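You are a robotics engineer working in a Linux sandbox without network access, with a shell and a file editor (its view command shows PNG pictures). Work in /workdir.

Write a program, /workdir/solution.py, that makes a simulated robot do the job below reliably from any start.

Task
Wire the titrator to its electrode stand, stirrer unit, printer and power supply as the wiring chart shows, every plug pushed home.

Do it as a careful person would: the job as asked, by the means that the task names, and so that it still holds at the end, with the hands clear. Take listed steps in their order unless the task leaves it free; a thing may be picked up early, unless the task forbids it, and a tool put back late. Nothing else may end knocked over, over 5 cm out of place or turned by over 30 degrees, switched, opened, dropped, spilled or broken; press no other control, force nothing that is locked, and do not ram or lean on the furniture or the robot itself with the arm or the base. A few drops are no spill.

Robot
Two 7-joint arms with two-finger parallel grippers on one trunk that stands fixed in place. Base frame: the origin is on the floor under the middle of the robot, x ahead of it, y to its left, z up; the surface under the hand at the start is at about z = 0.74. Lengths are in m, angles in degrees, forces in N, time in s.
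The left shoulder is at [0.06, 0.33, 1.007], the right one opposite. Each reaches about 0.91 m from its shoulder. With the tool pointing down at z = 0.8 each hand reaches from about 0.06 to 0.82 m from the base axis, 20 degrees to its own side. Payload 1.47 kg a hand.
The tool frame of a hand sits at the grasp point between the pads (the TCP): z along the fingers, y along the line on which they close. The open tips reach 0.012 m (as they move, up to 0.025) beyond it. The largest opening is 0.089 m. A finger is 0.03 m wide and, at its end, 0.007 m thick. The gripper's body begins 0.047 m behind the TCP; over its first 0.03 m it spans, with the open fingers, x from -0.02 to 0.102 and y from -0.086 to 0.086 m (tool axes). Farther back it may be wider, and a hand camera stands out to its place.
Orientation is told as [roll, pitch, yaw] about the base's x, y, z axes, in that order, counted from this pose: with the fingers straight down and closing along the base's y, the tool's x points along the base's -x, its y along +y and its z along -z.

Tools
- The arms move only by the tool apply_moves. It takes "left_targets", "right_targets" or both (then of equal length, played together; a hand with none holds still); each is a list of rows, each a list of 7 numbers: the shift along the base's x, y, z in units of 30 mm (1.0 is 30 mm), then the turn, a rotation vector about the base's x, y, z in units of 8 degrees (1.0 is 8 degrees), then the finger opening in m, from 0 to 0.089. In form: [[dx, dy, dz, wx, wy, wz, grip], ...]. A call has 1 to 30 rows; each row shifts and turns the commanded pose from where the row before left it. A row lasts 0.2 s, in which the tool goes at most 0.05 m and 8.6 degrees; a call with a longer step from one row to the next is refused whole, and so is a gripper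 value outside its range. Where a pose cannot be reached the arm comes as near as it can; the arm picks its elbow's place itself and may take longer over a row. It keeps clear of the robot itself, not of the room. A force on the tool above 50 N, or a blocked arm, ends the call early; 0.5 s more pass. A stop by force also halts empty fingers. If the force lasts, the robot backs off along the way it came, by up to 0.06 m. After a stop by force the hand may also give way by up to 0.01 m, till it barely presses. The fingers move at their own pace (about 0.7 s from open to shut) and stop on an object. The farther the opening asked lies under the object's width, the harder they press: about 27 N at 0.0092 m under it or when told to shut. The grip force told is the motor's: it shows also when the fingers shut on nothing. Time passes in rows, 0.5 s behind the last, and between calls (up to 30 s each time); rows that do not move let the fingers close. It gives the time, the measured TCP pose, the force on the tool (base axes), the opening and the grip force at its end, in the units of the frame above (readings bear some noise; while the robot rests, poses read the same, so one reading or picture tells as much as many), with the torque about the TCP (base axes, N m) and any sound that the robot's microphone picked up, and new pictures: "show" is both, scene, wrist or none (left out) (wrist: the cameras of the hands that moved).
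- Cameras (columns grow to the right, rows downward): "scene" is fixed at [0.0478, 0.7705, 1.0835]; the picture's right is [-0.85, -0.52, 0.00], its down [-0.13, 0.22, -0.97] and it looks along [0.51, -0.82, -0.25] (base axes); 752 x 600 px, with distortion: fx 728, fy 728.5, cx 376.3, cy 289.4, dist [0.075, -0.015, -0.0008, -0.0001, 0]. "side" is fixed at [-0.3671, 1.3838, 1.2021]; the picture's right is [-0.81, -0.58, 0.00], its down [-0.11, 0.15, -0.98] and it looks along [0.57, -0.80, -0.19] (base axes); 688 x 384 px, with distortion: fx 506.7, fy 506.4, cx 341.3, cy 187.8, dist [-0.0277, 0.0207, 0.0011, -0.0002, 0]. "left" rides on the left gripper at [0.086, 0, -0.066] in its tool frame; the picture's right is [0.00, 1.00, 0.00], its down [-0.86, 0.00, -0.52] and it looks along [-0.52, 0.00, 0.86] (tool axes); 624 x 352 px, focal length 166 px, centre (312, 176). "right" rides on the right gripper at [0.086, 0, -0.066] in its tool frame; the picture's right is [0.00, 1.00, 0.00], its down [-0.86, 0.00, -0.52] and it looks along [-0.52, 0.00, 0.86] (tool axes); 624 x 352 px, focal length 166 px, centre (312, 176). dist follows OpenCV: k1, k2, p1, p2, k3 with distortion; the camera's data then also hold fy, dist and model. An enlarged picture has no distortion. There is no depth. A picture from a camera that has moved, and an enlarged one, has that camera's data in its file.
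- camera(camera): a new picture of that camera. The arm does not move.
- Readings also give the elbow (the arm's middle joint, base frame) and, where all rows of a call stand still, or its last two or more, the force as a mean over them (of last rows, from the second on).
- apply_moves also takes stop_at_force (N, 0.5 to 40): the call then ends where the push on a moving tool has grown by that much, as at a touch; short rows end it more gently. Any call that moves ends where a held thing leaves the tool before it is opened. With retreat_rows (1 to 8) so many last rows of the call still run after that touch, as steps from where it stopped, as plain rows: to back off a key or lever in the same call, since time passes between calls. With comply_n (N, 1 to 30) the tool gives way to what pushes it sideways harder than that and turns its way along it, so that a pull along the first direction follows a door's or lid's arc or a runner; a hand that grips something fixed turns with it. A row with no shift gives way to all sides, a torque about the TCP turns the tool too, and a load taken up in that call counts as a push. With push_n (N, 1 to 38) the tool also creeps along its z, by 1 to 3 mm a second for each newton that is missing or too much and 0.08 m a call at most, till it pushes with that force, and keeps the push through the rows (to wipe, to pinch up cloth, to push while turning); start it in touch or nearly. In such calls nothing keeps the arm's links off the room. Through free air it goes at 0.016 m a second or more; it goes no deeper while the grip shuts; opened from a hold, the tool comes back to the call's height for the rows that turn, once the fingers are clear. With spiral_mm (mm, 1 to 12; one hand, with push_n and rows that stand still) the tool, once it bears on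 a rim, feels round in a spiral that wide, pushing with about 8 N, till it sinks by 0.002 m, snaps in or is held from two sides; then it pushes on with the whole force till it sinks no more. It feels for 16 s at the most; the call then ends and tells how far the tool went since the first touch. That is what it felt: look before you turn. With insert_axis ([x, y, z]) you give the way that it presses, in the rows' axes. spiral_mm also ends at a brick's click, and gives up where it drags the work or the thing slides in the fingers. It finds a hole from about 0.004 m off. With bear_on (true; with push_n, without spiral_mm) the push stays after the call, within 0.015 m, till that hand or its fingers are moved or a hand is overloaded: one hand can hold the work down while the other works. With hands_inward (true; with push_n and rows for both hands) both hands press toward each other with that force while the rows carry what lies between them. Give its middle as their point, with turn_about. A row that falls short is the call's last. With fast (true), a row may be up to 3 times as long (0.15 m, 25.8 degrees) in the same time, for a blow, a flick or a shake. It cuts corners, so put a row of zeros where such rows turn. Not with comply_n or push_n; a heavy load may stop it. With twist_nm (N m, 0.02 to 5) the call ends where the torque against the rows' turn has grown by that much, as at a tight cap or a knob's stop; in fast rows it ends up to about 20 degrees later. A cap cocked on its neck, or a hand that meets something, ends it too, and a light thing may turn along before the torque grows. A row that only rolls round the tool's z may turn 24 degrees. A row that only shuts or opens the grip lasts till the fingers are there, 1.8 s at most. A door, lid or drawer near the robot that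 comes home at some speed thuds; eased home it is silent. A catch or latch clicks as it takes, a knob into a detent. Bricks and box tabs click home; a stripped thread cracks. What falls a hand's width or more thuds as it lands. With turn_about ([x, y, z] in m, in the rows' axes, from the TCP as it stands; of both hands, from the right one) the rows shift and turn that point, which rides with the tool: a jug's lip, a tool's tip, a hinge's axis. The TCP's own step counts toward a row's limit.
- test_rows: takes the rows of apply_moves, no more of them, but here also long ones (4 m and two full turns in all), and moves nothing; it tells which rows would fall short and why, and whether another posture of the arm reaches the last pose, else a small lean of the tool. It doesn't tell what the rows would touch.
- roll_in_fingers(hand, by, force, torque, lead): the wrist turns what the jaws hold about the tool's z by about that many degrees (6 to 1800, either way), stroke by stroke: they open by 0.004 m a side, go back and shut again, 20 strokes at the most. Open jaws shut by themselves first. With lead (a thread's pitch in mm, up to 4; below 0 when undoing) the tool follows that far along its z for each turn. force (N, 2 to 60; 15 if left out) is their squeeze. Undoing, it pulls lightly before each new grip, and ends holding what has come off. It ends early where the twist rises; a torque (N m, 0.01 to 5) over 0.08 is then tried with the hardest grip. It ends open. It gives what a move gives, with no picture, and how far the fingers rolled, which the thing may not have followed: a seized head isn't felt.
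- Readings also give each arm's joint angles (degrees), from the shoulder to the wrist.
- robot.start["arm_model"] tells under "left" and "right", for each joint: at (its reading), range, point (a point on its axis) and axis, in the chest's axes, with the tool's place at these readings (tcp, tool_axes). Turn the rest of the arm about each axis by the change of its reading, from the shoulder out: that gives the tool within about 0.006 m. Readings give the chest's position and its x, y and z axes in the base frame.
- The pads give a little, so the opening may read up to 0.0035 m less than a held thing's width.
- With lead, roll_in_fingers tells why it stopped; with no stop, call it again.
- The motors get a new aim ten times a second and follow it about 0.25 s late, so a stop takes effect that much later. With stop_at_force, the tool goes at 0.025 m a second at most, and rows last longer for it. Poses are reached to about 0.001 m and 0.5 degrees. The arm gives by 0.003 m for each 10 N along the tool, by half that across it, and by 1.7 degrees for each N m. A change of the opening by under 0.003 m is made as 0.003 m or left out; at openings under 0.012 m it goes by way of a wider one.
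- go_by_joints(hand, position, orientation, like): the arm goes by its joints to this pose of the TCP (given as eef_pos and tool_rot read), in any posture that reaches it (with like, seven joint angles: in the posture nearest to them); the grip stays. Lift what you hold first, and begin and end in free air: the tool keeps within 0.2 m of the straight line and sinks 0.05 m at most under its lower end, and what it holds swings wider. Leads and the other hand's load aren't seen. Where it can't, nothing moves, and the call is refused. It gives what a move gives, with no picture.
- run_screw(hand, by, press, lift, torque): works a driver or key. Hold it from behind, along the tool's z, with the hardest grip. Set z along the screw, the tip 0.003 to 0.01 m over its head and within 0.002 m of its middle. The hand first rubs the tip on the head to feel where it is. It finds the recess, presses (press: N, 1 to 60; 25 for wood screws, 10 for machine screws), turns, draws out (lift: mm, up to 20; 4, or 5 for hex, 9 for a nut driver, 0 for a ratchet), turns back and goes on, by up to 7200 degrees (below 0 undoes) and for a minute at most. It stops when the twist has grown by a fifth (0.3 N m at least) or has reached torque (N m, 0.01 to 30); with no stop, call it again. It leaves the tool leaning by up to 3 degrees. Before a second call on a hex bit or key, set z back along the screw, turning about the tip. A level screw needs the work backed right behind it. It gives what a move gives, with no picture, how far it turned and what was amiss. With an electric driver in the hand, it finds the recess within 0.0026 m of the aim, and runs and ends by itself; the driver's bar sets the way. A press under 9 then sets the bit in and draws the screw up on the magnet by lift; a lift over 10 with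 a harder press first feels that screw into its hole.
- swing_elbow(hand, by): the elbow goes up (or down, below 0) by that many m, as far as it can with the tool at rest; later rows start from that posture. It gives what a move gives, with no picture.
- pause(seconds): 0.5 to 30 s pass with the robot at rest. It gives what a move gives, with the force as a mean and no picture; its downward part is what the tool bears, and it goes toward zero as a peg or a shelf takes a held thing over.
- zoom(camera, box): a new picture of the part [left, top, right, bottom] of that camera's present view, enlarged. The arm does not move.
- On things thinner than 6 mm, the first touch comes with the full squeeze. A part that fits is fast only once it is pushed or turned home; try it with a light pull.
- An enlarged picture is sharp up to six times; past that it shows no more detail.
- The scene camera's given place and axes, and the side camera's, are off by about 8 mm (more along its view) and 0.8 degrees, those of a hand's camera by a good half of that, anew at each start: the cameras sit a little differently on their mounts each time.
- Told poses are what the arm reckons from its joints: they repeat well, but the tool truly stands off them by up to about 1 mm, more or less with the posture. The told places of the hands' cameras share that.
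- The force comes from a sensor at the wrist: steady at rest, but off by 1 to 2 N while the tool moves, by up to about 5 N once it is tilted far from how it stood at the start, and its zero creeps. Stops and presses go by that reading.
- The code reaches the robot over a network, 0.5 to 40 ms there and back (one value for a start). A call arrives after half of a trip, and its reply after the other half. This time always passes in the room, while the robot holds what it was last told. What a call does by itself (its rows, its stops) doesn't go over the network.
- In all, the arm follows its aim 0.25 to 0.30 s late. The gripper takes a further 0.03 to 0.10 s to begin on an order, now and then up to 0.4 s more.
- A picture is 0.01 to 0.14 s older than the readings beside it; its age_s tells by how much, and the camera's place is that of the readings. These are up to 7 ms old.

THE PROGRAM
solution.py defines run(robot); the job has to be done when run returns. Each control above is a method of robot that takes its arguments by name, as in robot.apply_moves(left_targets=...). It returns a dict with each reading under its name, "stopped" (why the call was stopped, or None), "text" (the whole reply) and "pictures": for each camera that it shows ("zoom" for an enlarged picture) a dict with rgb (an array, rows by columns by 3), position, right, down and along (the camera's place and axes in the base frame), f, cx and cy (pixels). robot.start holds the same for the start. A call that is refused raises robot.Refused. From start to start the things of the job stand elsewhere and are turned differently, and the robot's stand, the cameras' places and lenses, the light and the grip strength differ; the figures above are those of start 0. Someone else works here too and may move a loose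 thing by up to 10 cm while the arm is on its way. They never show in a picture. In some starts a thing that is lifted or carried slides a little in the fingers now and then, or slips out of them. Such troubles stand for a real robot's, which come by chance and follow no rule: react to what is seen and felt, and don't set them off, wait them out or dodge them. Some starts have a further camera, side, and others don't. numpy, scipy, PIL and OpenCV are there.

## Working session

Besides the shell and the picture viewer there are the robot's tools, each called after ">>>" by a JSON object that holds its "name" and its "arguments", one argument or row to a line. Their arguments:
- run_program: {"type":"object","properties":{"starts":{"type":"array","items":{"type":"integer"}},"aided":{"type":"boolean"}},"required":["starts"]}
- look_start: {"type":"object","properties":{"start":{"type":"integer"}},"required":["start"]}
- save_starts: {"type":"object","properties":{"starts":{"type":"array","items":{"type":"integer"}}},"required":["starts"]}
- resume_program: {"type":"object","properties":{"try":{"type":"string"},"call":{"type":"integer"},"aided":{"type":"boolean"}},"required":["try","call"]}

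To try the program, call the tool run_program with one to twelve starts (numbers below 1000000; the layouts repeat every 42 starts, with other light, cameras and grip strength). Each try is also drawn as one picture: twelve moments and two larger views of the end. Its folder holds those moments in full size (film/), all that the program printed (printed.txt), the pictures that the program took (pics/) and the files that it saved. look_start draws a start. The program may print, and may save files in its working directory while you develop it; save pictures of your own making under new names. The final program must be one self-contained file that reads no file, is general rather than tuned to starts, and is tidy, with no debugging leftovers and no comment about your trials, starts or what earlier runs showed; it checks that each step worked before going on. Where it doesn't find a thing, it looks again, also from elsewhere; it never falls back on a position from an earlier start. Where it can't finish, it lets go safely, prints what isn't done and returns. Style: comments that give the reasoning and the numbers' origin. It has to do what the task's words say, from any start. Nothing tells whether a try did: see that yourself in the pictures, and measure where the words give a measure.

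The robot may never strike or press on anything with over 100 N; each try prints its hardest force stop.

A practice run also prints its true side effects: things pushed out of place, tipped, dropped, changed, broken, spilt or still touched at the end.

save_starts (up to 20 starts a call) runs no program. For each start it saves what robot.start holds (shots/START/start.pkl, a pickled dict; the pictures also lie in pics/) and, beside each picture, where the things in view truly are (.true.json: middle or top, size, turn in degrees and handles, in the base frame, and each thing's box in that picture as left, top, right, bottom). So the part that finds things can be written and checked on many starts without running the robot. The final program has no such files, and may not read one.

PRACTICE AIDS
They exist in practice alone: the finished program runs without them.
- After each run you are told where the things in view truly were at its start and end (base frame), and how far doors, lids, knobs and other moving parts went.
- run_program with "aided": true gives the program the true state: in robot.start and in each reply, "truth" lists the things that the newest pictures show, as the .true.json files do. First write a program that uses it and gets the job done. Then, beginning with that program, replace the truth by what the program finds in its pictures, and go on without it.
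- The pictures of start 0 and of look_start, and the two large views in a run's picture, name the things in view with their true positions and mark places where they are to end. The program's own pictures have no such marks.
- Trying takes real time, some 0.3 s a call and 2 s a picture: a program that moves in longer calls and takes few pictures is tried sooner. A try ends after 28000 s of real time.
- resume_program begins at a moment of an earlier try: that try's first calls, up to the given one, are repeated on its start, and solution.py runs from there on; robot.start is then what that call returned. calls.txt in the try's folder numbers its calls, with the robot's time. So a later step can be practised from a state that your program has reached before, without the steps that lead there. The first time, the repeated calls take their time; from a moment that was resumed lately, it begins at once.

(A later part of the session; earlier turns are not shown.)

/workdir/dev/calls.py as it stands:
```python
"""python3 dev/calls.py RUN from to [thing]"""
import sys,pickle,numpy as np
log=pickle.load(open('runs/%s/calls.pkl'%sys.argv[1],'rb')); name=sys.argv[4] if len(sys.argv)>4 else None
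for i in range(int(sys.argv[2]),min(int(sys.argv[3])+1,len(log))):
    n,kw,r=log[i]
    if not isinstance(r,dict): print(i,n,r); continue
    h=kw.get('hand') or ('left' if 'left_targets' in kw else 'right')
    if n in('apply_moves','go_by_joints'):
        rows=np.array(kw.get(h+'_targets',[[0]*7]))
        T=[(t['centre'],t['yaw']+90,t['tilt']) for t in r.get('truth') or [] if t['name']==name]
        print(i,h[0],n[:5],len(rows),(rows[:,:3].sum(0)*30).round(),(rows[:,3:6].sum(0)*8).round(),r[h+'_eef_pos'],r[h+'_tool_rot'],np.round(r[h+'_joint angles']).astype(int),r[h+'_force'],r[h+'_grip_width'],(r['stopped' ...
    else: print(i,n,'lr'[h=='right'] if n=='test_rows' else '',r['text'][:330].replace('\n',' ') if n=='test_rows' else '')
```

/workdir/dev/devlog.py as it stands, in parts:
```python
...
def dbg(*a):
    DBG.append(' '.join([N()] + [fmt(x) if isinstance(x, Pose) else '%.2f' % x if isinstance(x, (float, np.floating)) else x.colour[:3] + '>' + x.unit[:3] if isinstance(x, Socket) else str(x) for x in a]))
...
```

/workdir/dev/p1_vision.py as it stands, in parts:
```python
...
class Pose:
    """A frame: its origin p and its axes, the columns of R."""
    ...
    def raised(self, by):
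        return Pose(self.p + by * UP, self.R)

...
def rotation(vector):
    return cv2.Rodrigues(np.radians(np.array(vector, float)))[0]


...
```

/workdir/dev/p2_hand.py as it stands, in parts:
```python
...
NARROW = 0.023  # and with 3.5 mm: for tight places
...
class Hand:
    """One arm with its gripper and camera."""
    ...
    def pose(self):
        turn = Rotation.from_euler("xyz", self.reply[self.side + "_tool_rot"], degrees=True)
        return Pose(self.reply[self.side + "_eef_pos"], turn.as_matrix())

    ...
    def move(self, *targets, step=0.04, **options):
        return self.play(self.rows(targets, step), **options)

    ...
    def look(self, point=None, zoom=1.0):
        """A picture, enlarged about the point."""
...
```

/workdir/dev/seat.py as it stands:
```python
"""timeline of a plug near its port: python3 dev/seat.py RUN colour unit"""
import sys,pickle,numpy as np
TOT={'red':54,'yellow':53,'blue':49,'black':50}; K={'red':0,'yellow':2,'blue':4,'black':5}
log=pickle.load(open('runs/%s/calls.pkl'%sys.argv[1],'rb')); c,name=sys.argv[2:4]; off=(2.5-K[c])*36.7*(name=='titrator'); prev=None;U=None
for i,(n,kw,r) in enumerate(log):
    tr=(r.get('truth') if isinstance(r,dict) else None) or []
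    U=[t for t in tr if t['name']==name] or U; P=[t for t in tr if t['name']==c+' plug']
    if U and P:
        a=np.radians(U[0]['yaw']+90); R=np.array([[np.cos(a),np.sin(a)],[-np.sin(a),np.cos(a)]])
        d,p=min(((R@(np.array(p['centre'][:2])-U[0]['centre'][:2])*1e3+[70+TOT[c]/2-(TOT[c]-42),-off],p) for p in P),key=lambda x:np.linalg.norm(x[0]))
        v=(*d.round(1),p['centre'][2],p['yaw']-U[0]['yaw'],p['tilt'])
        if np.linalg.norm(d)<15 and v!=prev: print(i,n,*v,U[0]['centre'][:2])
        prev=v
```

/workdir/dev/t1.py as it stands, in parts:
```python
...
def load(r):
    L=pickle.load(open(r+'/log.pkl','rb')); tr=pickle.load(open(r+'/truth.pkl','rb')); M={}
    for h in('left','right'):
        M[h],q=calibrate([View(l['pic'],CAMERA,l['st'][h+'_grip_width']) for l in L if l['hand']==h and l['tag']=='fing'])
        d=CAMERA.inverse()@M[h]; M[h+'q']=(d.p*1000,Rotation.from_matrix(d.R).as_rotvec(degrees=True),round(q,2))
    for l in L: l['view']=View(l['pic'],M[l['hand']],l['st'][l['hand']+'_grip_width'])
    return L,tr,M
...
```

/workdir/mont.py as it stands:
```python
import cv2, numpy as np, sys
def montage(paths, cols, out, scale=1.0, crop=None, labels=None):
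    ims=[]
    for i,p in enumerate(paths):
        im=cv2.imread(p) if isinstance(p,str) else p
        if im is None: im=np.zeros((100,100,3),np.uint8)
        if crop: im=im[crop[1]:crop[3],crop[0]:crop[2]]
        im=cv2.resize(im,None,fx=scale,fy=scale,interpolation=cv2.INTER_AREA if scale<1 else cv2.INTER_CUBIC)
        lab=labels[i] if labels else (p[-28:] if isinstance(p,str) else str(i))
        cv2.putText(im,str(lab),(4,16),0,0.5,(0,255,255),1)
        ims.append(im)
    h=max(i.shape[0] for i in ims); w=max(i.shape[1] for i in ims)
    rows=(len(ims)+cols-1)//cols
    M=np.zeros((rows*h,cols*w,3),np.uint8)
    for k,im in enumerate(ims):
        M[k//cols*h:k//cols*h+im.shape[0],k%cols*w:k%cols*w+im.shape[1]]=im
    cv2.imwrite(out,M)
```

```bash
cd /workdir && python3 dev/calls.py 024_start115 328 342 "blue plug" | cut -c1-260; python3 dev/calls.py 024_start115 459 471 "blue plug" | cut -c1-260; rm -f v/m1.png; python3 dev/rp.py 024_start115 "[316,318,325,331,343,350,446,448,454,457,463,465,468]" 1
```

```text
328 r apply 12 [-191. -390.   30.] [ -0.   0. -45.] [0.3311, -0.5, 1.0804] [-0.1, -0.4, -44.9] [  32  -48  -41  125  -29   94 -135] [-0.2, -0.2, -0.7] 0.0301  ([0.486, -0.005, 0.785], -1.0, 90) ([0.463, -0.145, 0.785], 1.0, 90)
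329 r go_by 1 [0 0 0] [0 0 0] [0.3297, -0.4997, 1.0794] [-0.2, 0.0, -44.9] [  30  -46  -40  125  -28   93 -137] [0.8, -0.4, -0.2] 0.0301  ([0.486, -0.005, 0.785], -1.0, 90) ([0.463, -0.145, 0.785], 1.0, 90)
330 r apply 10 [125. 366. -79.] [ 0. -0. 45.] [0.4552, -0.1337, 1.001] [0.1, -0.1, 0.0] [  61   -8  -33  119   -5   68 -150] [0.5, -1.2, -0.4] 0.0301  ([0.486, -0.005, 0.785], -1.0, 90) ([0.463, -0.145, 0.785], 1.0, 90)
331 zoom  
332 r apply 3 [-73.  -2. -86.] [-0.  0. -8.] [0.3811, -0.1363, 0.9153] [0.2, 0.2, -8.1] [  60  -16  -28  141   -9   54 -134] [0.8, -0.5, 0.1] 0.0227  ([0.486, -0.005, 0.785], -1.0, 90) ([0.463, -0.145, 0.785], 1.0, 90)
333 r apply 3 [  1.   1. -90.] [-0. -0.  0.] [0.3826, -0.1352, 0.8242] [-0.3, 0.0, -8.2] [  61   -3  -30  147   -3   36 -138] [0.5, -0.1, 0.7] 0.0227  ([0.486, -0.005, 0.785], -1.0, 90) ([0.463, -0.145, 0.785], 1.0, 90)
334 r apply 12 [ -1.  -0. -55.] [ 0. -0.  0.] [0.3809, -0.1347, 0.7688] [0.2, -0.2, -7.6] [  60    7  -27  149    8   25 -146] [0.7, -0.4, 0.1] 0.0227  ([0.486, -0.005, 0.785], -1.0, 90) ([0.463, -0.145, 0.785], 1.0, 90)
335 r apply 8 [ 0.  0. -6.] [0. 0. 0.] [0.3812, -0.1346, 0.7651] [0.2, -0.2, -7.7] [  59    8  -27  149    8   24 -147] [0.5, -0.4, 0.3] 0.0227 stopped in row 7 (right hand): the force on the tool changed by as muc ([0.486, -0.005, 0.785], -1.0, 90) ([0.463, -
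336 r apply 1 [0. 0. 0.] [0. 0. 0.] [0.3812, -0.1346, 0.765] [0.2, -0.2, -7.7] [  59    8  -27  149    8   24 -147] [0.5, -0.4, 0.0] 0.0035  ([0.486, -0.005, 0.785], -1.0, 90) ([0.463, -0.145, 0.785], 1.0, 90)
337 r apply 9 [-68. -21.   4.] [-0.  0. -0.] [0.3137, -0.1558, 0.7699] [-0.3, -0.1, -8.1] [  59   -5  -26  162   -6   23 -133] [0.9, 0.1, 0.2] 0.0035  ([0.486, -0.005, 0.785], -1.0, 90) ([0.463, -0.145, 0.785], 1.0, 90)
338 r apply 1 [0. 0. 0.] [0. 0. 0.] [0.3142, -0.1557, 0.7702] [-0.2, -0.2, -8.1] [  59   -5  -26  162   -6   23 -133] [2.2, 0.2, 0.6] 0.0224  ([0.486, -0.005, 0.785], -1.0, 90) ([0.463, -0.145, 0.785], 1.0, 91)
339 r apply 5 [ 0.  0. 50.] [0. 0. 0.] [0.314, -0.1558, 0.8196] [-0.2, -0.2, -8.1] [  56  -17  -24  160  -12   36 -129] [1.3, -0.2, -0.7] 0.0224  ([0.486, -0.005, 0.785], -1.0, 90) ([0.463, -0.145, 0.785], 1.0, 91)
340 r apply 3 [  0.   0. 100.] [0. 0. 0.] [0.3143, -0.157, 0.9193] [0.3, -0.4, -8.0] [  57  -32  -21  152  -13   58 -126] [6.5, 0.5, -5.1] 0.0221  ([0.486, -0.005, 0.785], -1.0, 90) ([0.453, -0.154, 0.791], 8.0, 74)
341 r apply 3 [59.  6. 81.] [-0.  0.  8.] [0.3718, -0.15, 1.0005] [-0.3, 0.2, -0.1] [  59  -25  -25  133  -11   70 -140] [0.9, 0.1, -0.8] 0.0301  ([0.486, -0.005, 0.786], -1.0, 88) ([0.438, -0.161, 0.781], 3.0, 100)
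342 zoom  
459 r apply 13 [  0.   0. -50.] [-0.  0. -0.] [0.3085, -0.135, 0.767] [-0.3, -0.1, -67.0] [ 51  -2 -14 160  -2  23 -74] [0.6, -0.2, 0.0] 0.0304  ([0.486, -0.005, 0.785], 0.0, 90) ([0.312, -0.142, 0.746], -67.0, 90)
460 r apply 1 [0. 0. 0.] [0. 0. 0.] [0.3086, -0.135, 0.767] [-0.3, -0.1, -67.0] [ 51  -2 -14 160  -2  23 -74] [0.7, -0.2, 0.1] 0.016  ([0.486, -0.005, 0.785], 0.0, 90) ([0.311, -0.142, 0.747], -67.0, 90)
461 test_rows r every row is in reach
462 r apply 10 [  0.   0. 110.] [0. 0. 0.] [0.3086, -0.1351, 0.8775] [-0.3, -0.1, -67.0] [ 49 -23 -11 155  -6  48 -70] [0.5, 0.1, -0.2] 0.016  ([0.486, -0.005, 0.785], -1.0, 90) ([0.311, -0.142, 0.857], -67.0, 90)
463 zoom  
464 r apply 10 [63. 19.  0.] [-16. -28.  72.] [0.3714, -0.1164, 0.8771] [0.0, -29.9, 7.0] [  44  -21  -10  162  -56   20 -103] [0.3, -0.3, -0.1] 0.016  ([0.486, -0.005, 0.785], -1.0, 90) ([0.388, -0.114, 0.863], 6.0, 120)
465 zoom  
466 r apply 7 [ 30. -51. -48.] [-4. 29.  0.] [0.402, -0.1674, 0.829] [0.4, -0.4, 7.3] [  62   -5  -37  147   -4   36 -159] [0.8, 0.1, -0.1] 0.016  ([0.486, -0.005, 0.785], -1.0, 90) ([0.409, -0.166, 0.807], 7.0, 98)
467 r apply 3 [ 10.   2. -24.] [-0.  0. -0.] [0.4115, -0.1662, 0.8048] [0.0, -0.2, 7.3] [  62    2  -37  146    2   32 -164] [0.4, 0.1, 0.0] 0.016  ([0.486, -0.005, 0.785], 0.0, 90) ([0.419, -0.165, 0.783], 7.0, 98)
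468 zoom  
469 r apply 4 [14.  1.  1.] [-0.  4. -0.] [0.4255, -0.1646, 0.8055] [0.1, 3.4, 6.8] [  60    7  -36  140    8   38 -169] [0.2, -0.2, 0.3] 0.016  ([0.486, -0.005, 0.785], 0.0, 90) ([0.431, -0.163, 0.784], 7.0, 95)
470 r apply 13 [11.  1.  0.] [0. 0. 0.] [0.4295, -0.1644, 0.8051] [0.1, 3.6, 6.9] [  60    8  -36  139    9   39 -170] [-1.1, -0.4, 0.1] 0.016 stopped in row 7 (right hand): the force on the tool changed by as muc ([0.486, -0.005, 0.785], 0.0, 90) ([0.435, -0.
471 r apply 6 [ 4.  0. -0.] [ 0. -0.  0.] [0.4305, -0.1642, 0.8051] [0.1, 3.8, 6.8] [  60    8  -36  138   10   39 -170] [-6.2, -1.1, 3.1] 0.016  ([0.486, -0.005, 0.785], 0.0, 90) ([0.436, -0.163, 0.783], 7.0, 94)
```

View /workdir/v/m1.png

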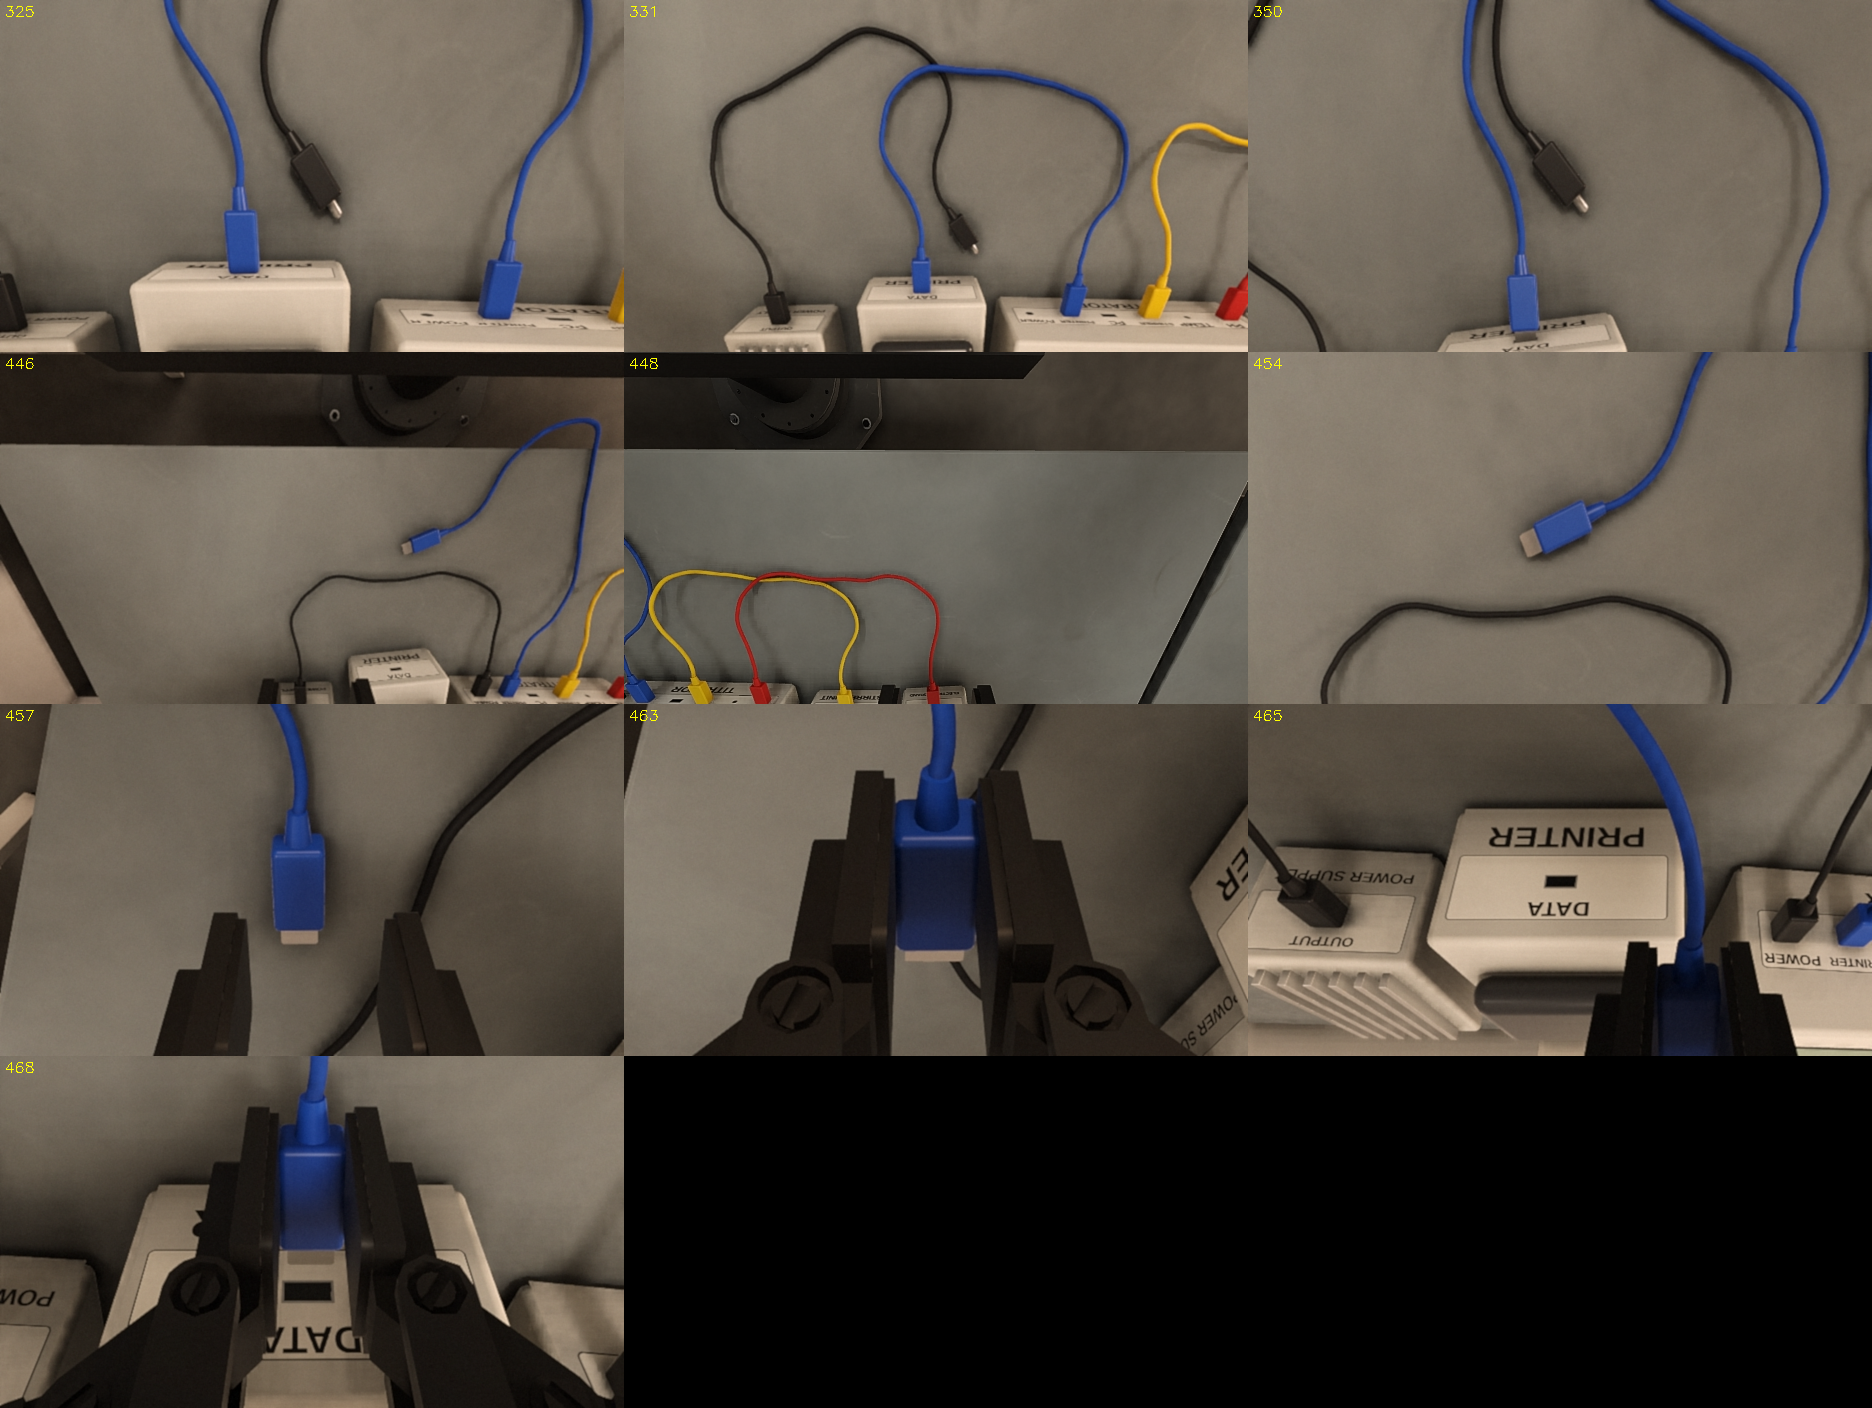

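```bash
cd /workdir && cat > dev/t44.py <<'EOF'
"""holds: first check, line-up check, true pitch in the hand, push result"""
import sys,glob,re,pickle,numpy as np
rows=[]
for run in sorted(sum((glob.glob('runs/%s_start*'%a) for a in sys.argv[1:]),[])):
    try: T=open(run+'/dbg.txt').read()
    except OSError: continue
    log=pickle.load(open(run+'/calls.pkl','rb'))
    for blk in T.split('CONNECT')[1:]:
        c={'red':'red','yel':'yellow','blu':'blue','bla':'black'}[blk[1:4]]
        H=re.findall(r'\[(\d+)\] hold ([\d.]+) \[(\S+) (\S+) (\S+)\|(\S+) (\S+) (\S+)\] (\S+)',blk)
        if len(H)<2: continue
        P=re.findall(r'pushed (\w+) (\S+) slid (\S+)',blk); fm=max([-float(x) for x in re.findall(r'push \[.*?\] \[(\S+)',blk)],default=0)
        def true(i):
            while not(isinstance(log[i][2],dict) and 'left_eef_pos' in log[i][2] and log[i][0]=='apply_moves'): i-=1
            r=log[i][2]; h='left' if 'left_targets' in log[i][1] else 'right'
            ps=[t for t in r.get('truth') or [] if t['name']==c+' plug']
            if not ps: return np.nan
            p=min(ps,key=lambda t:np.linalg.norm(np.array(t['centre'])-r[h+'_eef_pos']))
            return 90-p['tilt']-r[h+'_tool_rot'][1]
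        a,b=np.array(H[0],float),np.array(H[1],float)
        rows.append((run[5:],int(b[0]),c,a[6],b[6],true(int(a[0])),true(int(b[0])),b[2]-a[2],b[4]-a[4],P[0][0] if P else '-',fm,float(P[0][2]) if P else 0))
print(len(rows))
for r in rows:
    if abs(r[4]-r[3])>1.2 or abs(r[6]-r[4])>2.5 or abs(r[7])>1.2 or r[9]!='True' or r[10]>27: print('%-14s %4d %-6s fit %5.1f %5.1f true %5.1f %5.1f dx %5.1f dz %5.1f %s F %.0f slid %.0f'%r)
e=np.array([r[6]-r[4] for r in rows]); print('pitch err',np.nanpercentile(np.abs(e),[50,90,99]))
for c in('red','yellow','blue','black'): print(c,np.percentile([r[10] for r in rows if r[2]==c],[0,10,50,90,100]).round(1))
EOF
python3 dev/t44.py 016 017 018 024
cat > dev/t45.py <<'EOF'
import glob,pickle,numpy as np,re
U=['electrode stand','stirrer unit','titrator','printer','power supply']; res={}
for run in sorted(glob.glob('runs/0[12]*_start*')):
    try: log=pickle.load(open(run+'/calls.pkl','rb'))
    except OSError: continue
    if int(run[5:8]) in (19,20,21,22,23): continue
    k=int(run.split('start')[1])%42; first={}; last={}
    for n,kw,r in log:
        for t in (r.get('truth') or []) if isinstance(r,dict) else []:
            if t['name'] in U: first.setdefault(t['name'],t); last[t['name']]=t
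    if len(first)==5: res.setdefault(k,[]).append((first,last))
for k in sorted(res):
    f=res[k][0][0]; m=max(max(l[u]['centre'][0] for u in U if u!='titrator') for _,l in res[k])
    print(k,len(res[k]),'rail>=%.3f'%m,' '.join('%3.0f/%2.0f'%((m-f[u]['centre'][0])*1e3,max(np.hypot(*(np.array(l[u]['centre'][:2])-ff[u]['centre'][:2])) for ff,l in res[k])*1e3) for u in U))
EOF
python3 dev/t45.py
```

```text
294
017_start11     194 black  fit  -0.9  -3.0 true  -0.2  -2.6 dx  -0.8 dz   0.8 True F 14 slid 0
017_start11     266 yellow fit   0.2  -1.4 true   0.1  -1.8 dx  -0.6 dz   0.4 True F 15 slid 0
017_start11     303 red    fit  -0.1  -2.0 true   0.0  -3.3 dx  -0.8 dz   0.4 True F 15 slid -0
017_start18      80 yellow fit  -0.0  -2.4 true  -0.2  -3.4 dx  -1.2 dz   0.5 True F 16 slid -1
017_start18     304 yellow fit   2.4   4.2 true   0.9   3.5 dx   0.0 dz  -0.8 True F 12 slid -2
017_start21     118 yellow fit  -1.5  -5.7 true  -1.8 -10.7 dx  -2.3 dz   0.8 - F 0 slid 0
017_start21     337 blue   fit   0.2  -2.8 true   0.1  -5.8 dx  -1.6 dz   0.7 True F 14 slid -1
017_start24     145 black  fit  -1.0  -3.2 true  -0.3  -0.9 dx  -0.5 dz   1.1 True F 14 slid -1
017_start24     254 black  fit   0.2  -1.2 true   0.4  -1.7 dx  -0.6 dz   0.4 True F 14 slid -0
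017_start24     327 blue   fit  -1.6  -2.9 true   0.0  -2.4 dx  -0.9 dz   0.2 True F 10 slid -1
017_start3      230 yellow fit  -0.1  -2.5 true  -0.2  -4.3 dx  -1.2 dz   0.6 True F 13 slid -1
017_start7      123 red    fit   0.1  -1.4 true   0.0  -2.9 dx  -0.7 dz   0.4 True F 14 slid 1
017_start7      295 blue   fit   0.3  -1.4 true  -0.3  -2.7 dx  -0.6 dz   0.4 True F 13 slid -1
018_start25     255 blue   fit  -1.0  -2.8 true  -0.2  -4.3 dx  -0.7 dz   0.6 True F 15 slid -0
018_start27     232 black  fit  -0.5  -2.8 true   0.9  -2.3 dx  -1.2 dz   0.5 True F 15 slid 0
018_start28     123 blue   fit   4.1   4.6 true   8.3   9.2 dx  -0.1 dz   0.0 False F 41 slid 32
018_start28     270 black  fit   0.4  -4.2 true   0.2   0.1 dx  -1.2 dz   2.0 - F 0 slid 0
018_start29      84 black  fit  -0.1  -1.9 true   0.3  -0.1 dx  -0.4 dz   0.8 True F 14 slid 1
018_start30     232 black  fit  -0.8  -2.4 true   0.3  -2.6 dx  -0.7 dz   0.4 True F 13 slid -2
018_start30     268 yellow fit  -2.5  -3.7 true  -4.0  -6.6 dx  -0.5 dz   0.3 True F 18 slid -2
018_start32      45 black  fit  -0.4  -1.8 true   0.0  -0.1 dx  -0.5 dz   0.7 True F 14 slid -1
018_start34     157 black  fit  -0.8  -2.3 true   0.0  -0.6 dx  -0.4 dz   0.8 True F 15 slid -1
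018_start34     230 black  fit  -0.6  -2.6 true  -0.2  -0.7 dx  -0.6 dz   0.9 True F 12 slid -1
024_start104    418 black  fit  -0.2  -1.8 true  -0.1   0.0 dx  -0.4 dz   0.8 True F 15 slid 1
024_start111    173 blue   fit  -0.1  -2.6 true   0.2  -3.9 dx  -1.2 dz   0.5 True F 12 slid -1
024_start111    249 yellow fit  -0.1  -2.3 true  -3.0  -7.9 dx  -1.2 dz   0.0 True F 33 slid 1
024_start111    418 black  fit   0.9   1.5 true   3.8   4.2 dx   0.0 dz   0.0 True F 12 slid 2
024_start115    468 blue   fit   0.3  -3.6 true   0.1  -7.8 dx  -1.9 dz   1.1 False F 42 slid 75
024_start87     452 red    fit  14.7  15.7 true  21.9  22.0 dx  -0.4 dz   0.2 True F 31 slid 11
024_start96     264 red    fit   0.2  -1.8 true  -0.1  -3.8 dx  -1.0 dz   0.4 True F 13 slid -1
pitch err [0.4   1.57  4.628]
red [10.7 12.1 14.2 15.2 30.8]
yellow [ 0.  12.3 14.  15.6 32.7]
blue [ 9.  10.9 13.7 15.4 41.6]
black [ 0.  12.5 13.8 14.9 15.4]
0 1 rail>=0.739   1/ 1  12/ 1   4/ 1  12/ 4  42/ 0
1 1 rail>=0.688   0/ 0   8/ 0  43/ 0  16/ 1  38/ 0
2 1 rail>=0.580  10/ 0   0/ 0  16/ 0   7/ 1  33/ 1
3 6 rail>=0.639  14/14  14/ 8   5/ 0  33/27  15/ 0
4 2 rail>=0.610   5/ 0   0/ 0 -28/ 0  12/ 0   0/ 0
5 1 rail>=0.688   4/ 0   6/ 0  24/ 0   0/ 0   1/ 0
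6 1 rail>=0.589  33/ 1  25/ 0   3/ 0   1/ 1  37/ 0
7 2 rail>=0.638  36/31  13/ 0  24/15   0/ 0  30/ 0
8 1 rail>=0.588   5/ 0   0/ 0  12/ 0   0/ 0   0/ 0
9 2 rail>=0.639   9/ 0   1/ 0  26/ 0   1/ 1   1/ 0
11 3 rail>=0.688  27/ 0  14/14  18/ 0  19/ 2  14/ 0
12 4 rail>=0.738  31/ 0  10/ 0  12/ 0   1/ 1  18/ 0
13 1 rail>=0.635   8/ 0   0/ 0  -3/ 0  16/ 0  44/ 0
16 7 rail>=0.588  28/ 1   0/ 0   5/ 8   2/ 2  28/ 0
17 2 rail>=0.638  23/ 0   8/ 0  14/ 1  31/ 2   0/ 0
18 2 rail>=0.638  26/ 0  38/ 0  31/ 0  10/ 0   0/ 0
19 2 rail>=0.638  33/ 0   0/ 0  24/ 0  26/ 2   6/ 1
20 3 rail>=0.732   0/ 0   8/ 0   6/ 0  23/20  31/ 0
21 2 rail>=0.688  33/ 0   0/ 0  32/ 1  12/ 0  20/ 0
22 2 rail>=0.588  29/ 1  15/ 0   3/ 0  25/ 2   0/ 0
23 2 rail>=0.728  25/ 0   0/ 0   6/ 0  15/ 0  22/ 0
24 2 rail>=0.739  27/ 0   1/ 0   8/ 0   1/ 1  17/ 0
25 3 rail>=0.638  20/ 0   0/ 0  20/ 0  25/ 0  20/ 0
26 2 rail>=0.580   0/ 0  34/ 1  24/ 0  17/ 0   0/ 0
27 3 rail>=0.738   0/ 0   8/ 1   0/ 0   9/ 0   0/ 0
28 2 rail>=0.639  39/ 0  28/ 0  12/ 7   1/ 1   1/ 0
29 2 rail>=0.588   0/ 0  12/ 1   7/ 0  11/ 0  20/ 0
30 2 rail>=0.581  12/ 0  30/ 0   8/ 0   0/ 0   1/ 1
31 2 rail>=0.588   6/ 0   0/ 0  15/ 0  40/40   8/ 1
32 1 rail>=0.538   0/ 0   1/ 0  11/ 1  13/ 0   0/ 0
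33 1 rail>=0.688  23/ 0  10/ 0   0/ 0   0/ 0  45/ 0
34 1 rail>=0.631  16/ 0  15/ 0  21/ 0   0/ 0  14/ 0
35 1 rail>=0.738   0/ 0  14/ 0  12/ 0   0/ 0   5/ 0
36 1 rail>=0.638  31/ 1  42/ 0   4/ 0   0/ 0  40/ 0
```

```bash
cd /workdir && awk -F'[][]' '$2>=300 && $2<=313' runs/024_start115/dbg.txt | cut -c1-150; echo; awk -F'[][]' '$2>=380 && $2<=398' runs/024_start104/dbg.txt | cut -c1-170; python3 dev/seat.py 024_start104 blue printer | head -30; python3 dev/calls.py 024_start104 385 396 | cut -c1-220; grep -h -B12 "slid [1-9][0-9]\.\|slid [5-9]\." runs/01[678]*/dbg.txt | grep "push" | cut -c1-70 | head -90
```

```text
[301] face printer 0.87 fit [-4.0 2.0 2.1|0.1 0.2 -2.1] 1.00
[304] hold 16.00 [10.4 0.1 -22.6|-0.1 0.3 -0.1] 1.00
[304] lineup face [-0.6 -1.0 -2.7|0.0 0.0 0.0] 1.00
[306] touch [1.83 0.13 -0.34] [-0.4 0.01 0.6]
[307] push [2.86 0.27 -0.55] [-6.21 -0.3 3.2] 
[308] push [3.14 0.44 -0.52] [-8.19 0.43 2.1] 
[309] push [4.48 0.55 -0.47] [-8.69 0.54 2.1] 
[310] push [5.81 0.65 -0.48] [-14.19 0.43 3.1] 
[311] push [10.1 0.39 -0.3] [-8.8 -0.16 -1.3] SNAP
[312] eased [10.1 0.39 -0.3] [-2.39 0.34 0.4]
[312] pushed True 8.80 slid 0.60

[380] plugs red
[380] plugs yellow
[380] plugs blue
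[380] plugs black 0.54 [537.1 31.3 746.5|0.0 0.0 110.0] 46 0.48 [465.1 -691.1 746.5|0.0 0.0 -10.0] 3 0.42 [480.1 591.3 746.5|0.0 0.0 10.0] 3 0.41 [480.1 -693.1 746.5|0.0 
[380] plan 0.00 bla>tit
[380] CONNECT bla>tit [537.1 31.3 746.5|0.0 0.0 110.0] failures 0 wound 9 goal None
[383] right wound False [30. -46. -40. 125. -28. 94. -136.] 
[385] DRAW right bla>tit [537.1 31.3 746.5|0.0 0.0 110.0] wound 9 at 17 cost 70 [514.9 -154.0 765.0|0.0 0.0 -84.0] to [513.77 -313.97 746.5]
[389] down [-0.7 -0.0 0.1|-0.0 0.2 0.3] True
[390] pinched 3.50
[391] drawn [513.8 -314.1 769.2|-0.1 -0.2 -84.2] 3.20 
[394] TROUBLE the black plug lies badly
[398] plugs red
[398] plugs yellow
[398] plugs blue
[398] plugs black 0.72 [569.3 -201.7 746.5|0.0 0.0 30.0] 46 0.51 [571.1 -197.1 746.5|0.0 0.0 30.0] 1
[398] plan 0.00 bla>tit
[398] CONNECT bla>tit [569.3 -201.7 746.5|0.0 0.0 30.0] failures 1 wound 0 goal None
202 apply_moves -11.7 -0.1 0.785 0.0 91 [0.709, -0.252]
203 apply_moves -12.7 -0.0 0.785 0.0 91 [0.709, -0.252]
204 apply_moves -12.7 -0.0 0.786 0.0 91 [0.709, -0.252]
205 apply_moves -6.7 0.6 0.785 0.0 91 [0.709, -0.252]
206 apply_moves -4.7 0.4 0.785 0.0 91 [0.709, -0.252]
207 apply_moves -3.7 0.4 0.785 0.0 91 [0.709, -0.252]
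208 apply_moves -2.7 0.3 0.785 1.0 91 [0.709, -0.252]
209 apply_moves -2.7 0.3 0.785 0.0 91 [0.709, -0.252]
210 apply_moves 2.4 0.9 0.785 0.0 91 [0.709, -0.252]
212 apply_moves 1.4 1.0 0.785 0.0 91 [0.709, -0.252]
391 apply_moves 1.2 -1.0 0.785 4.0 91 [0.709, -0.252]
392 apply_moves 1.3 0.0 0.785 3.0 91 [0.709, -0.252]
394 apply_moves -0.5 -3.8 0.79 10.0 76 [0.705, -0.258]
395 apply_moves -2.9 -3.8 0.782 11.0 96 [0.704, -0.259]
410 apply_moves -2.9 -3.8 0.783 10.0 96 [0.704, -0.259]
412 apply_moves -2.9 -3.8 0.783 10.0 95 [0.704, -0.259]
414 apply_moves -2.9 -3.8 0.783 9.0 96 [0.704, -0.259]
421 apply_moves -2.9 -3.8 0.783 8.0 96 [0.704, -0.259]
425 apply_moves -2.7 -2.8 0.783 8.0 96 [0.704, -0.259]
453 apply_moves -2.7 -2.8 0.781 7.0 100 [0.704, -0.259]
454 apply_moves -3.3 -0.7 0.781 1.0 101 [0.704, -0.259]
490 apply_moves -13.5 -0.7 0.786 1.0 90 [0.704, -0.259]
491 apply_moves -7.4 -0.9 0.785 1.0 90 [0.704, -0.259]
492 apply_moves -5.5 -1.3 0.785 1.0 90 [0.704, -0.259]
493 apply_moves -4.3 -0.5 0.785 1.0 90 [0.704, -0.259]
494 apply_moves -4.3 1.1 0.785 -1.0 90 [0.706, -0.259]
495 apply_moves -3.5 -0.1 0.785 -1.0 90 [0.709, -0.258]
497 apply_moves -2.3 0.7 0.785 -1.0 90 [0.716, -0.257]
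498 apply_moves -2.5 -0.3 0.785 -1.0 91 [0.721, -0.256]
499 apply_moves -2.5 -0.3 0.785 -1.0 90 [0.725, -0.255]
385 zoom  
386 r apply 11 [-114.  -55.  -84.] [  0.  -0. -84.] [0.515, -0.1551, 0.9156] [0.3, 0.2, -83.8] [ 78  12 -60 118  13  56 -84] [-0.1, 0.1, 0.2] 0.0232 
387 r apply 3 [ -0.   1. -91.] [-0.  0. -0.] [0.5152, -0.1543, 0.825] [-0.1, -0.3, -84.3] [ 71  24 -52 122  26  46 -93] [-0.2, -0.1, 0.3] 0.0232 
388 r apply 12 [ -0.   0. -56.] [ 0. -0.  0.] [0.5147, -0.1533, 0.7684] [0.0, 0.2, -83.7] [ 64  30 -44 123  34  39 -99] [-0.2, 0.1, 0.4] 0.0232 
389 r apply 8 [ 0.  0. -6.] [0. 0. 0.] [0.5148, -0.1533, 0.7651] [0.0, 0.2, -83.7] [ 64  31 -43 123  34  39 -99] [-0.1, 0.1, 0.4] 0.0232 stopped in row 6 (right hand): the force on the tool changed by as muc
390 r apply 1 [0. 0. 0.] [0. 0. 0.] [0.5148, -0.1533, 0.7652] [0.0, 0.2, -83.7] [ 64  31 -43 123  34  39 -99] [-0.3, 0.3, 0.3] 0.0035 
391 r apply 17 [  -1. -161.    4.] [-0. -0. -0.] [0.5138, -0.3141, 0.7692] [0.1, -0.2, -84.2] [  51   26  -48  131   33   36 -118] [0.5, 0.9, 0.7] 0.0032 
392 r apply 1 [0. 0. 0.] [0. 0. 0.] [0.5135, -0.3141, 0.7689] [0.1, -0.2, -84.2] [  51   26  -48  131   33   36 -118] [0.0, 0.4, 0.5] 0.022 
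393 r apply 5 [ 0.  0. 50.] [0. 0. 0.] [0.5129, -0.3147, 0.8184] [0.2, -0.2, -84.2] [  57   18  -55  131   23   41 -110] [0.0, 0.4, 0.1] 0.0225 
394 r apply 3 [  0.   0. 102.] [0. 0. 0.] [0.5137, -0.3136, 0.9188] [0.4, 0.0, -84.1] [ 70   0 -68 126   0  54 -94] [3.1, 2.3, -3.7] 0.022 
395 r apply 11 [10. 57. 81.] [-0.  0. 84.] [0.5233, -0.2566, 1.0022] [-0.2, -0.1, 0.2] [  73   -3  -63  113   -3   69 -169] [-0.3, -0.2, 0.3] 0.03 
396 zoom  
[350] push [6.98 0.59 -0.41] [-9.17 -0.77 1.1] 
[351] push [7.86 0.58 -0.15] [-11.47 -0.91 1.7] 
[352] push [9.13 0.58 -0.42] [-11.23 -0.29 0.4] 
[353] push [11.85 1.4 -0.71] [-13.91 -0.67 1.8] 
[354] push [18.51 0.5 -0.52] [-6.42 0.83 -1.8] 
[355] push [22.62 0.4 -0.62] [-5.17 0.36 -2.] 
[356] push [26.1 0.47 -0.59] [-7.52 -0.19 0.3] 
[357] push [27.56 0.9 -0.78] [-8.59 -0.51 1.] 
[358] push [31.02 1.03 -0.65] [-8.43 -0.19 -0.2] 
[359] push [36.18 0.65 -0.42] [-7.4 -0.38 -0.9] 
[360] push [39.34 0.83 -0.69] [-8.89 -0.54 1.1] SNAP
[361] pushed True 8.89 slid 29.91
[138] push [18.78 -72.5 48.05] [-11.9 -0.13 3.8] 
[139] push [20.31 -73.68 48.85] [-13.69 -0.76 3.2] 
[140] push [22.61 -74.83 49.08] [-12.58 -1.34 2.2] 
[141] push [25.4 -75.76 49.76] [-15.97 -1.6 4.4] 
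[142] push [28.95 -77.83 50.62] [-12.66 -2.24 1.1] 
[143] push [32.54 -79.22 50.9] [-14.05 -2.77 1.3] 
[144] push [32.79 -79.39 50.96] [-22.45 -3.03 4.7] 
[145] push [32.74 -79.56 50.85] [-27.56 -2.12 5.] 
[146] push [32.51 -79.65 50.81] [-31.97 -2.11 5.] 
[147] push [32.33 -79.71 50.79] [-37.78 -1.22 6.1] 
[148] push [32.24 -79.97 50.89] [-40.68 -1.37 4.1] 
[149] pushed False 40.68 slid 31.96
```

```bash
cd /workdir && cat > dev/x5.py <<'EOF'

def run(robot):
    h = Hand(robot, "right"); h.opening = NARROW
    o = Hand(robot, "left")
    p = h.pose
    o.move(Pose([p.p[0] - 0.04, p.p[1] + 0.25, 0.90], rotation([-50, 0, 0]) @ rotation([0, 0, -90])).raised(0.1))
    o.move(Pose([p.p[0] - 0.04, p.p[1] + 0.22, 0.87], rotation([-50, 0, 0]) @ rotation([0, 0, -90])))
    for z in (0.0, 0.03, 0.03, 0.04):
        ok = h.move(h.pose.raised(z), step=0.012, stop_at_force=3)
        dbg(z, ok, h.pose, h.force, h.reply["stopped"])
        h.look(h.pose([0, 0, -0.02]), 2.5)
        o.look(h.pose([0, 0, -0.02]), 3)
        if not ok: break
EOF
cat dev/p1_vision.py dev/p2_hand.py dev/p3_job.py dev/x5.py dev/devlog.py > solution.py; python3 -c "import solution"
```

```text
(no output)
```

>>> {"name": "resume_program", "arguments": {
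  "try": "024_start115",
  "call": 338,
  "aided": true
}}

```text
start 115: the program ran to its end; ended at 659 s after 14 calls; force stops 0; side effects: tw blue lead is still touched; picture: runs/025_start115/film.png
truly, at the start (base frame, m): red lead middle [0.273, 0.067, 0.743]; red plug middle [0.373, 0.118, 0.746], turned -77.0 degrees; red plug middle [0.386, 0.064, 0.747], turned -77.0 degrees; yellow lead middle [0.234, 0.38, 0.739]; yellow plug middle [0.345, 0.373, 0.746], turned -108.0 degrees; yellow plug middle [0.327, 0.32, 0.746], turned -108.0 degrees; blue lead middle [0.282, -0.195, 0.742]; blue plug middle [0.391, -0.207, 0.746], turned -108.0 degrees; blue plug middle [0.368, -0.257, 0.746], turned -112.0 degrees; black lead middle [0.314, -0.025, 0.744]; black plug middle [0.428, -0.015, 0.746], turned -100.0 degrees; black plug middle [0.408, -0.073, 0.746], turned -100.0 degrees; stirrer unit middle [0.588, 0.255, 0.779], turned -90.0 degrees; printer middle [0.548, -0.143, 0.787], turned -89.0 degrees; titrator middle [0.573, 0.05, 0.821], turned -91.0 degrees; electrode stand middle [0.582, 0.377, 0.85], turned -86.0 degrees
truly, at the end (base frame, m): red lead middle [0.387, 0.253, 0.757]; red plug middle [0.499, 0.371, 0.785], turned -86.0 degrees; red plug middle [0.492, 0.147, 0.785], turned -92.0 degrees; yellow lead middle [0.357, 0.156, 0.757]; yellow plug middle [0.351, 0.354, 0.746], turned -1.0 degrees; yellow plug middle [0.49, 0.071, 0.785], turned -91.0 degrees; blue lead middle [0.355, -0.096, 0.803]; blue plug middle [0.486, -0.005, 0.785], turned -91.0 degrees; blue plug middle [0.463, -0.146, 0.787], turned -88.0 degrees; black lead middle [0.336, -0.257, 0.75]; black plug middle [0.375, -0.141,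 0.746], turned -49.0 degrees; black plug middle [0.495, -0.28, 0.785], turned -88.0 degrees; printer middle [0.549, -0.143, 0.787], turned -89.0 degrees; power supply middle [0.58, -0.278, 0.779], turned -88.0 degrees; titrator middle [0.573, 0.05, 0.821], turned -91.0 degrees; stirrer unit middle [0.588, 0.255, 0.779], turned -90.0 degrees
```

```bash
cd /workdir && cat runs/025_start115/printed.txt runs/025_start115/dbg.txt | cut -c1-250; rm -f v/m1.png; python3 - <<'EOF'
import sys,pickle; sys.path.insert(0,'.')
import numpy as np,cv2
from mont import montage
log=pickle.load(open('runs/025_start115/calls.pkl','rb'))
ims=[(i,r['pictures']['zoom']['rgb'][...,::-1].copy()) for i,(n,kw,r) in enumerate(log) if n=='zoom']
montage([m for i,m in ims],2,'v/m1.png',1.3,labels=[i for i,m in ims])
EOF
```

```text
[3] 0.00 True [313.8 -155.6 770.0|-0.2 -0.2 -8.1] [2.1 0.2 0.7] None
[6] 0.03 True [313.9 -156.3 799.2|-0.2 -0.2 -8.1] [1.3 -0.5 -0.5] None
[9] 0.03 True [313.3 -156.1 829.7|-0.2 -0.2 -8.1] [1.4 -0.1 -0.6] None
[12] 0.04 False [314.0 -155.4 854.7|-0.0 -0.4 -8.1] [2.5 0.5 -0.7] stopped in row 4 (right hand): the force on the tool changed by as much as was asked; the commanded pose now lies on the row's line, as far along as the tool got
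calls 15 real 32
```

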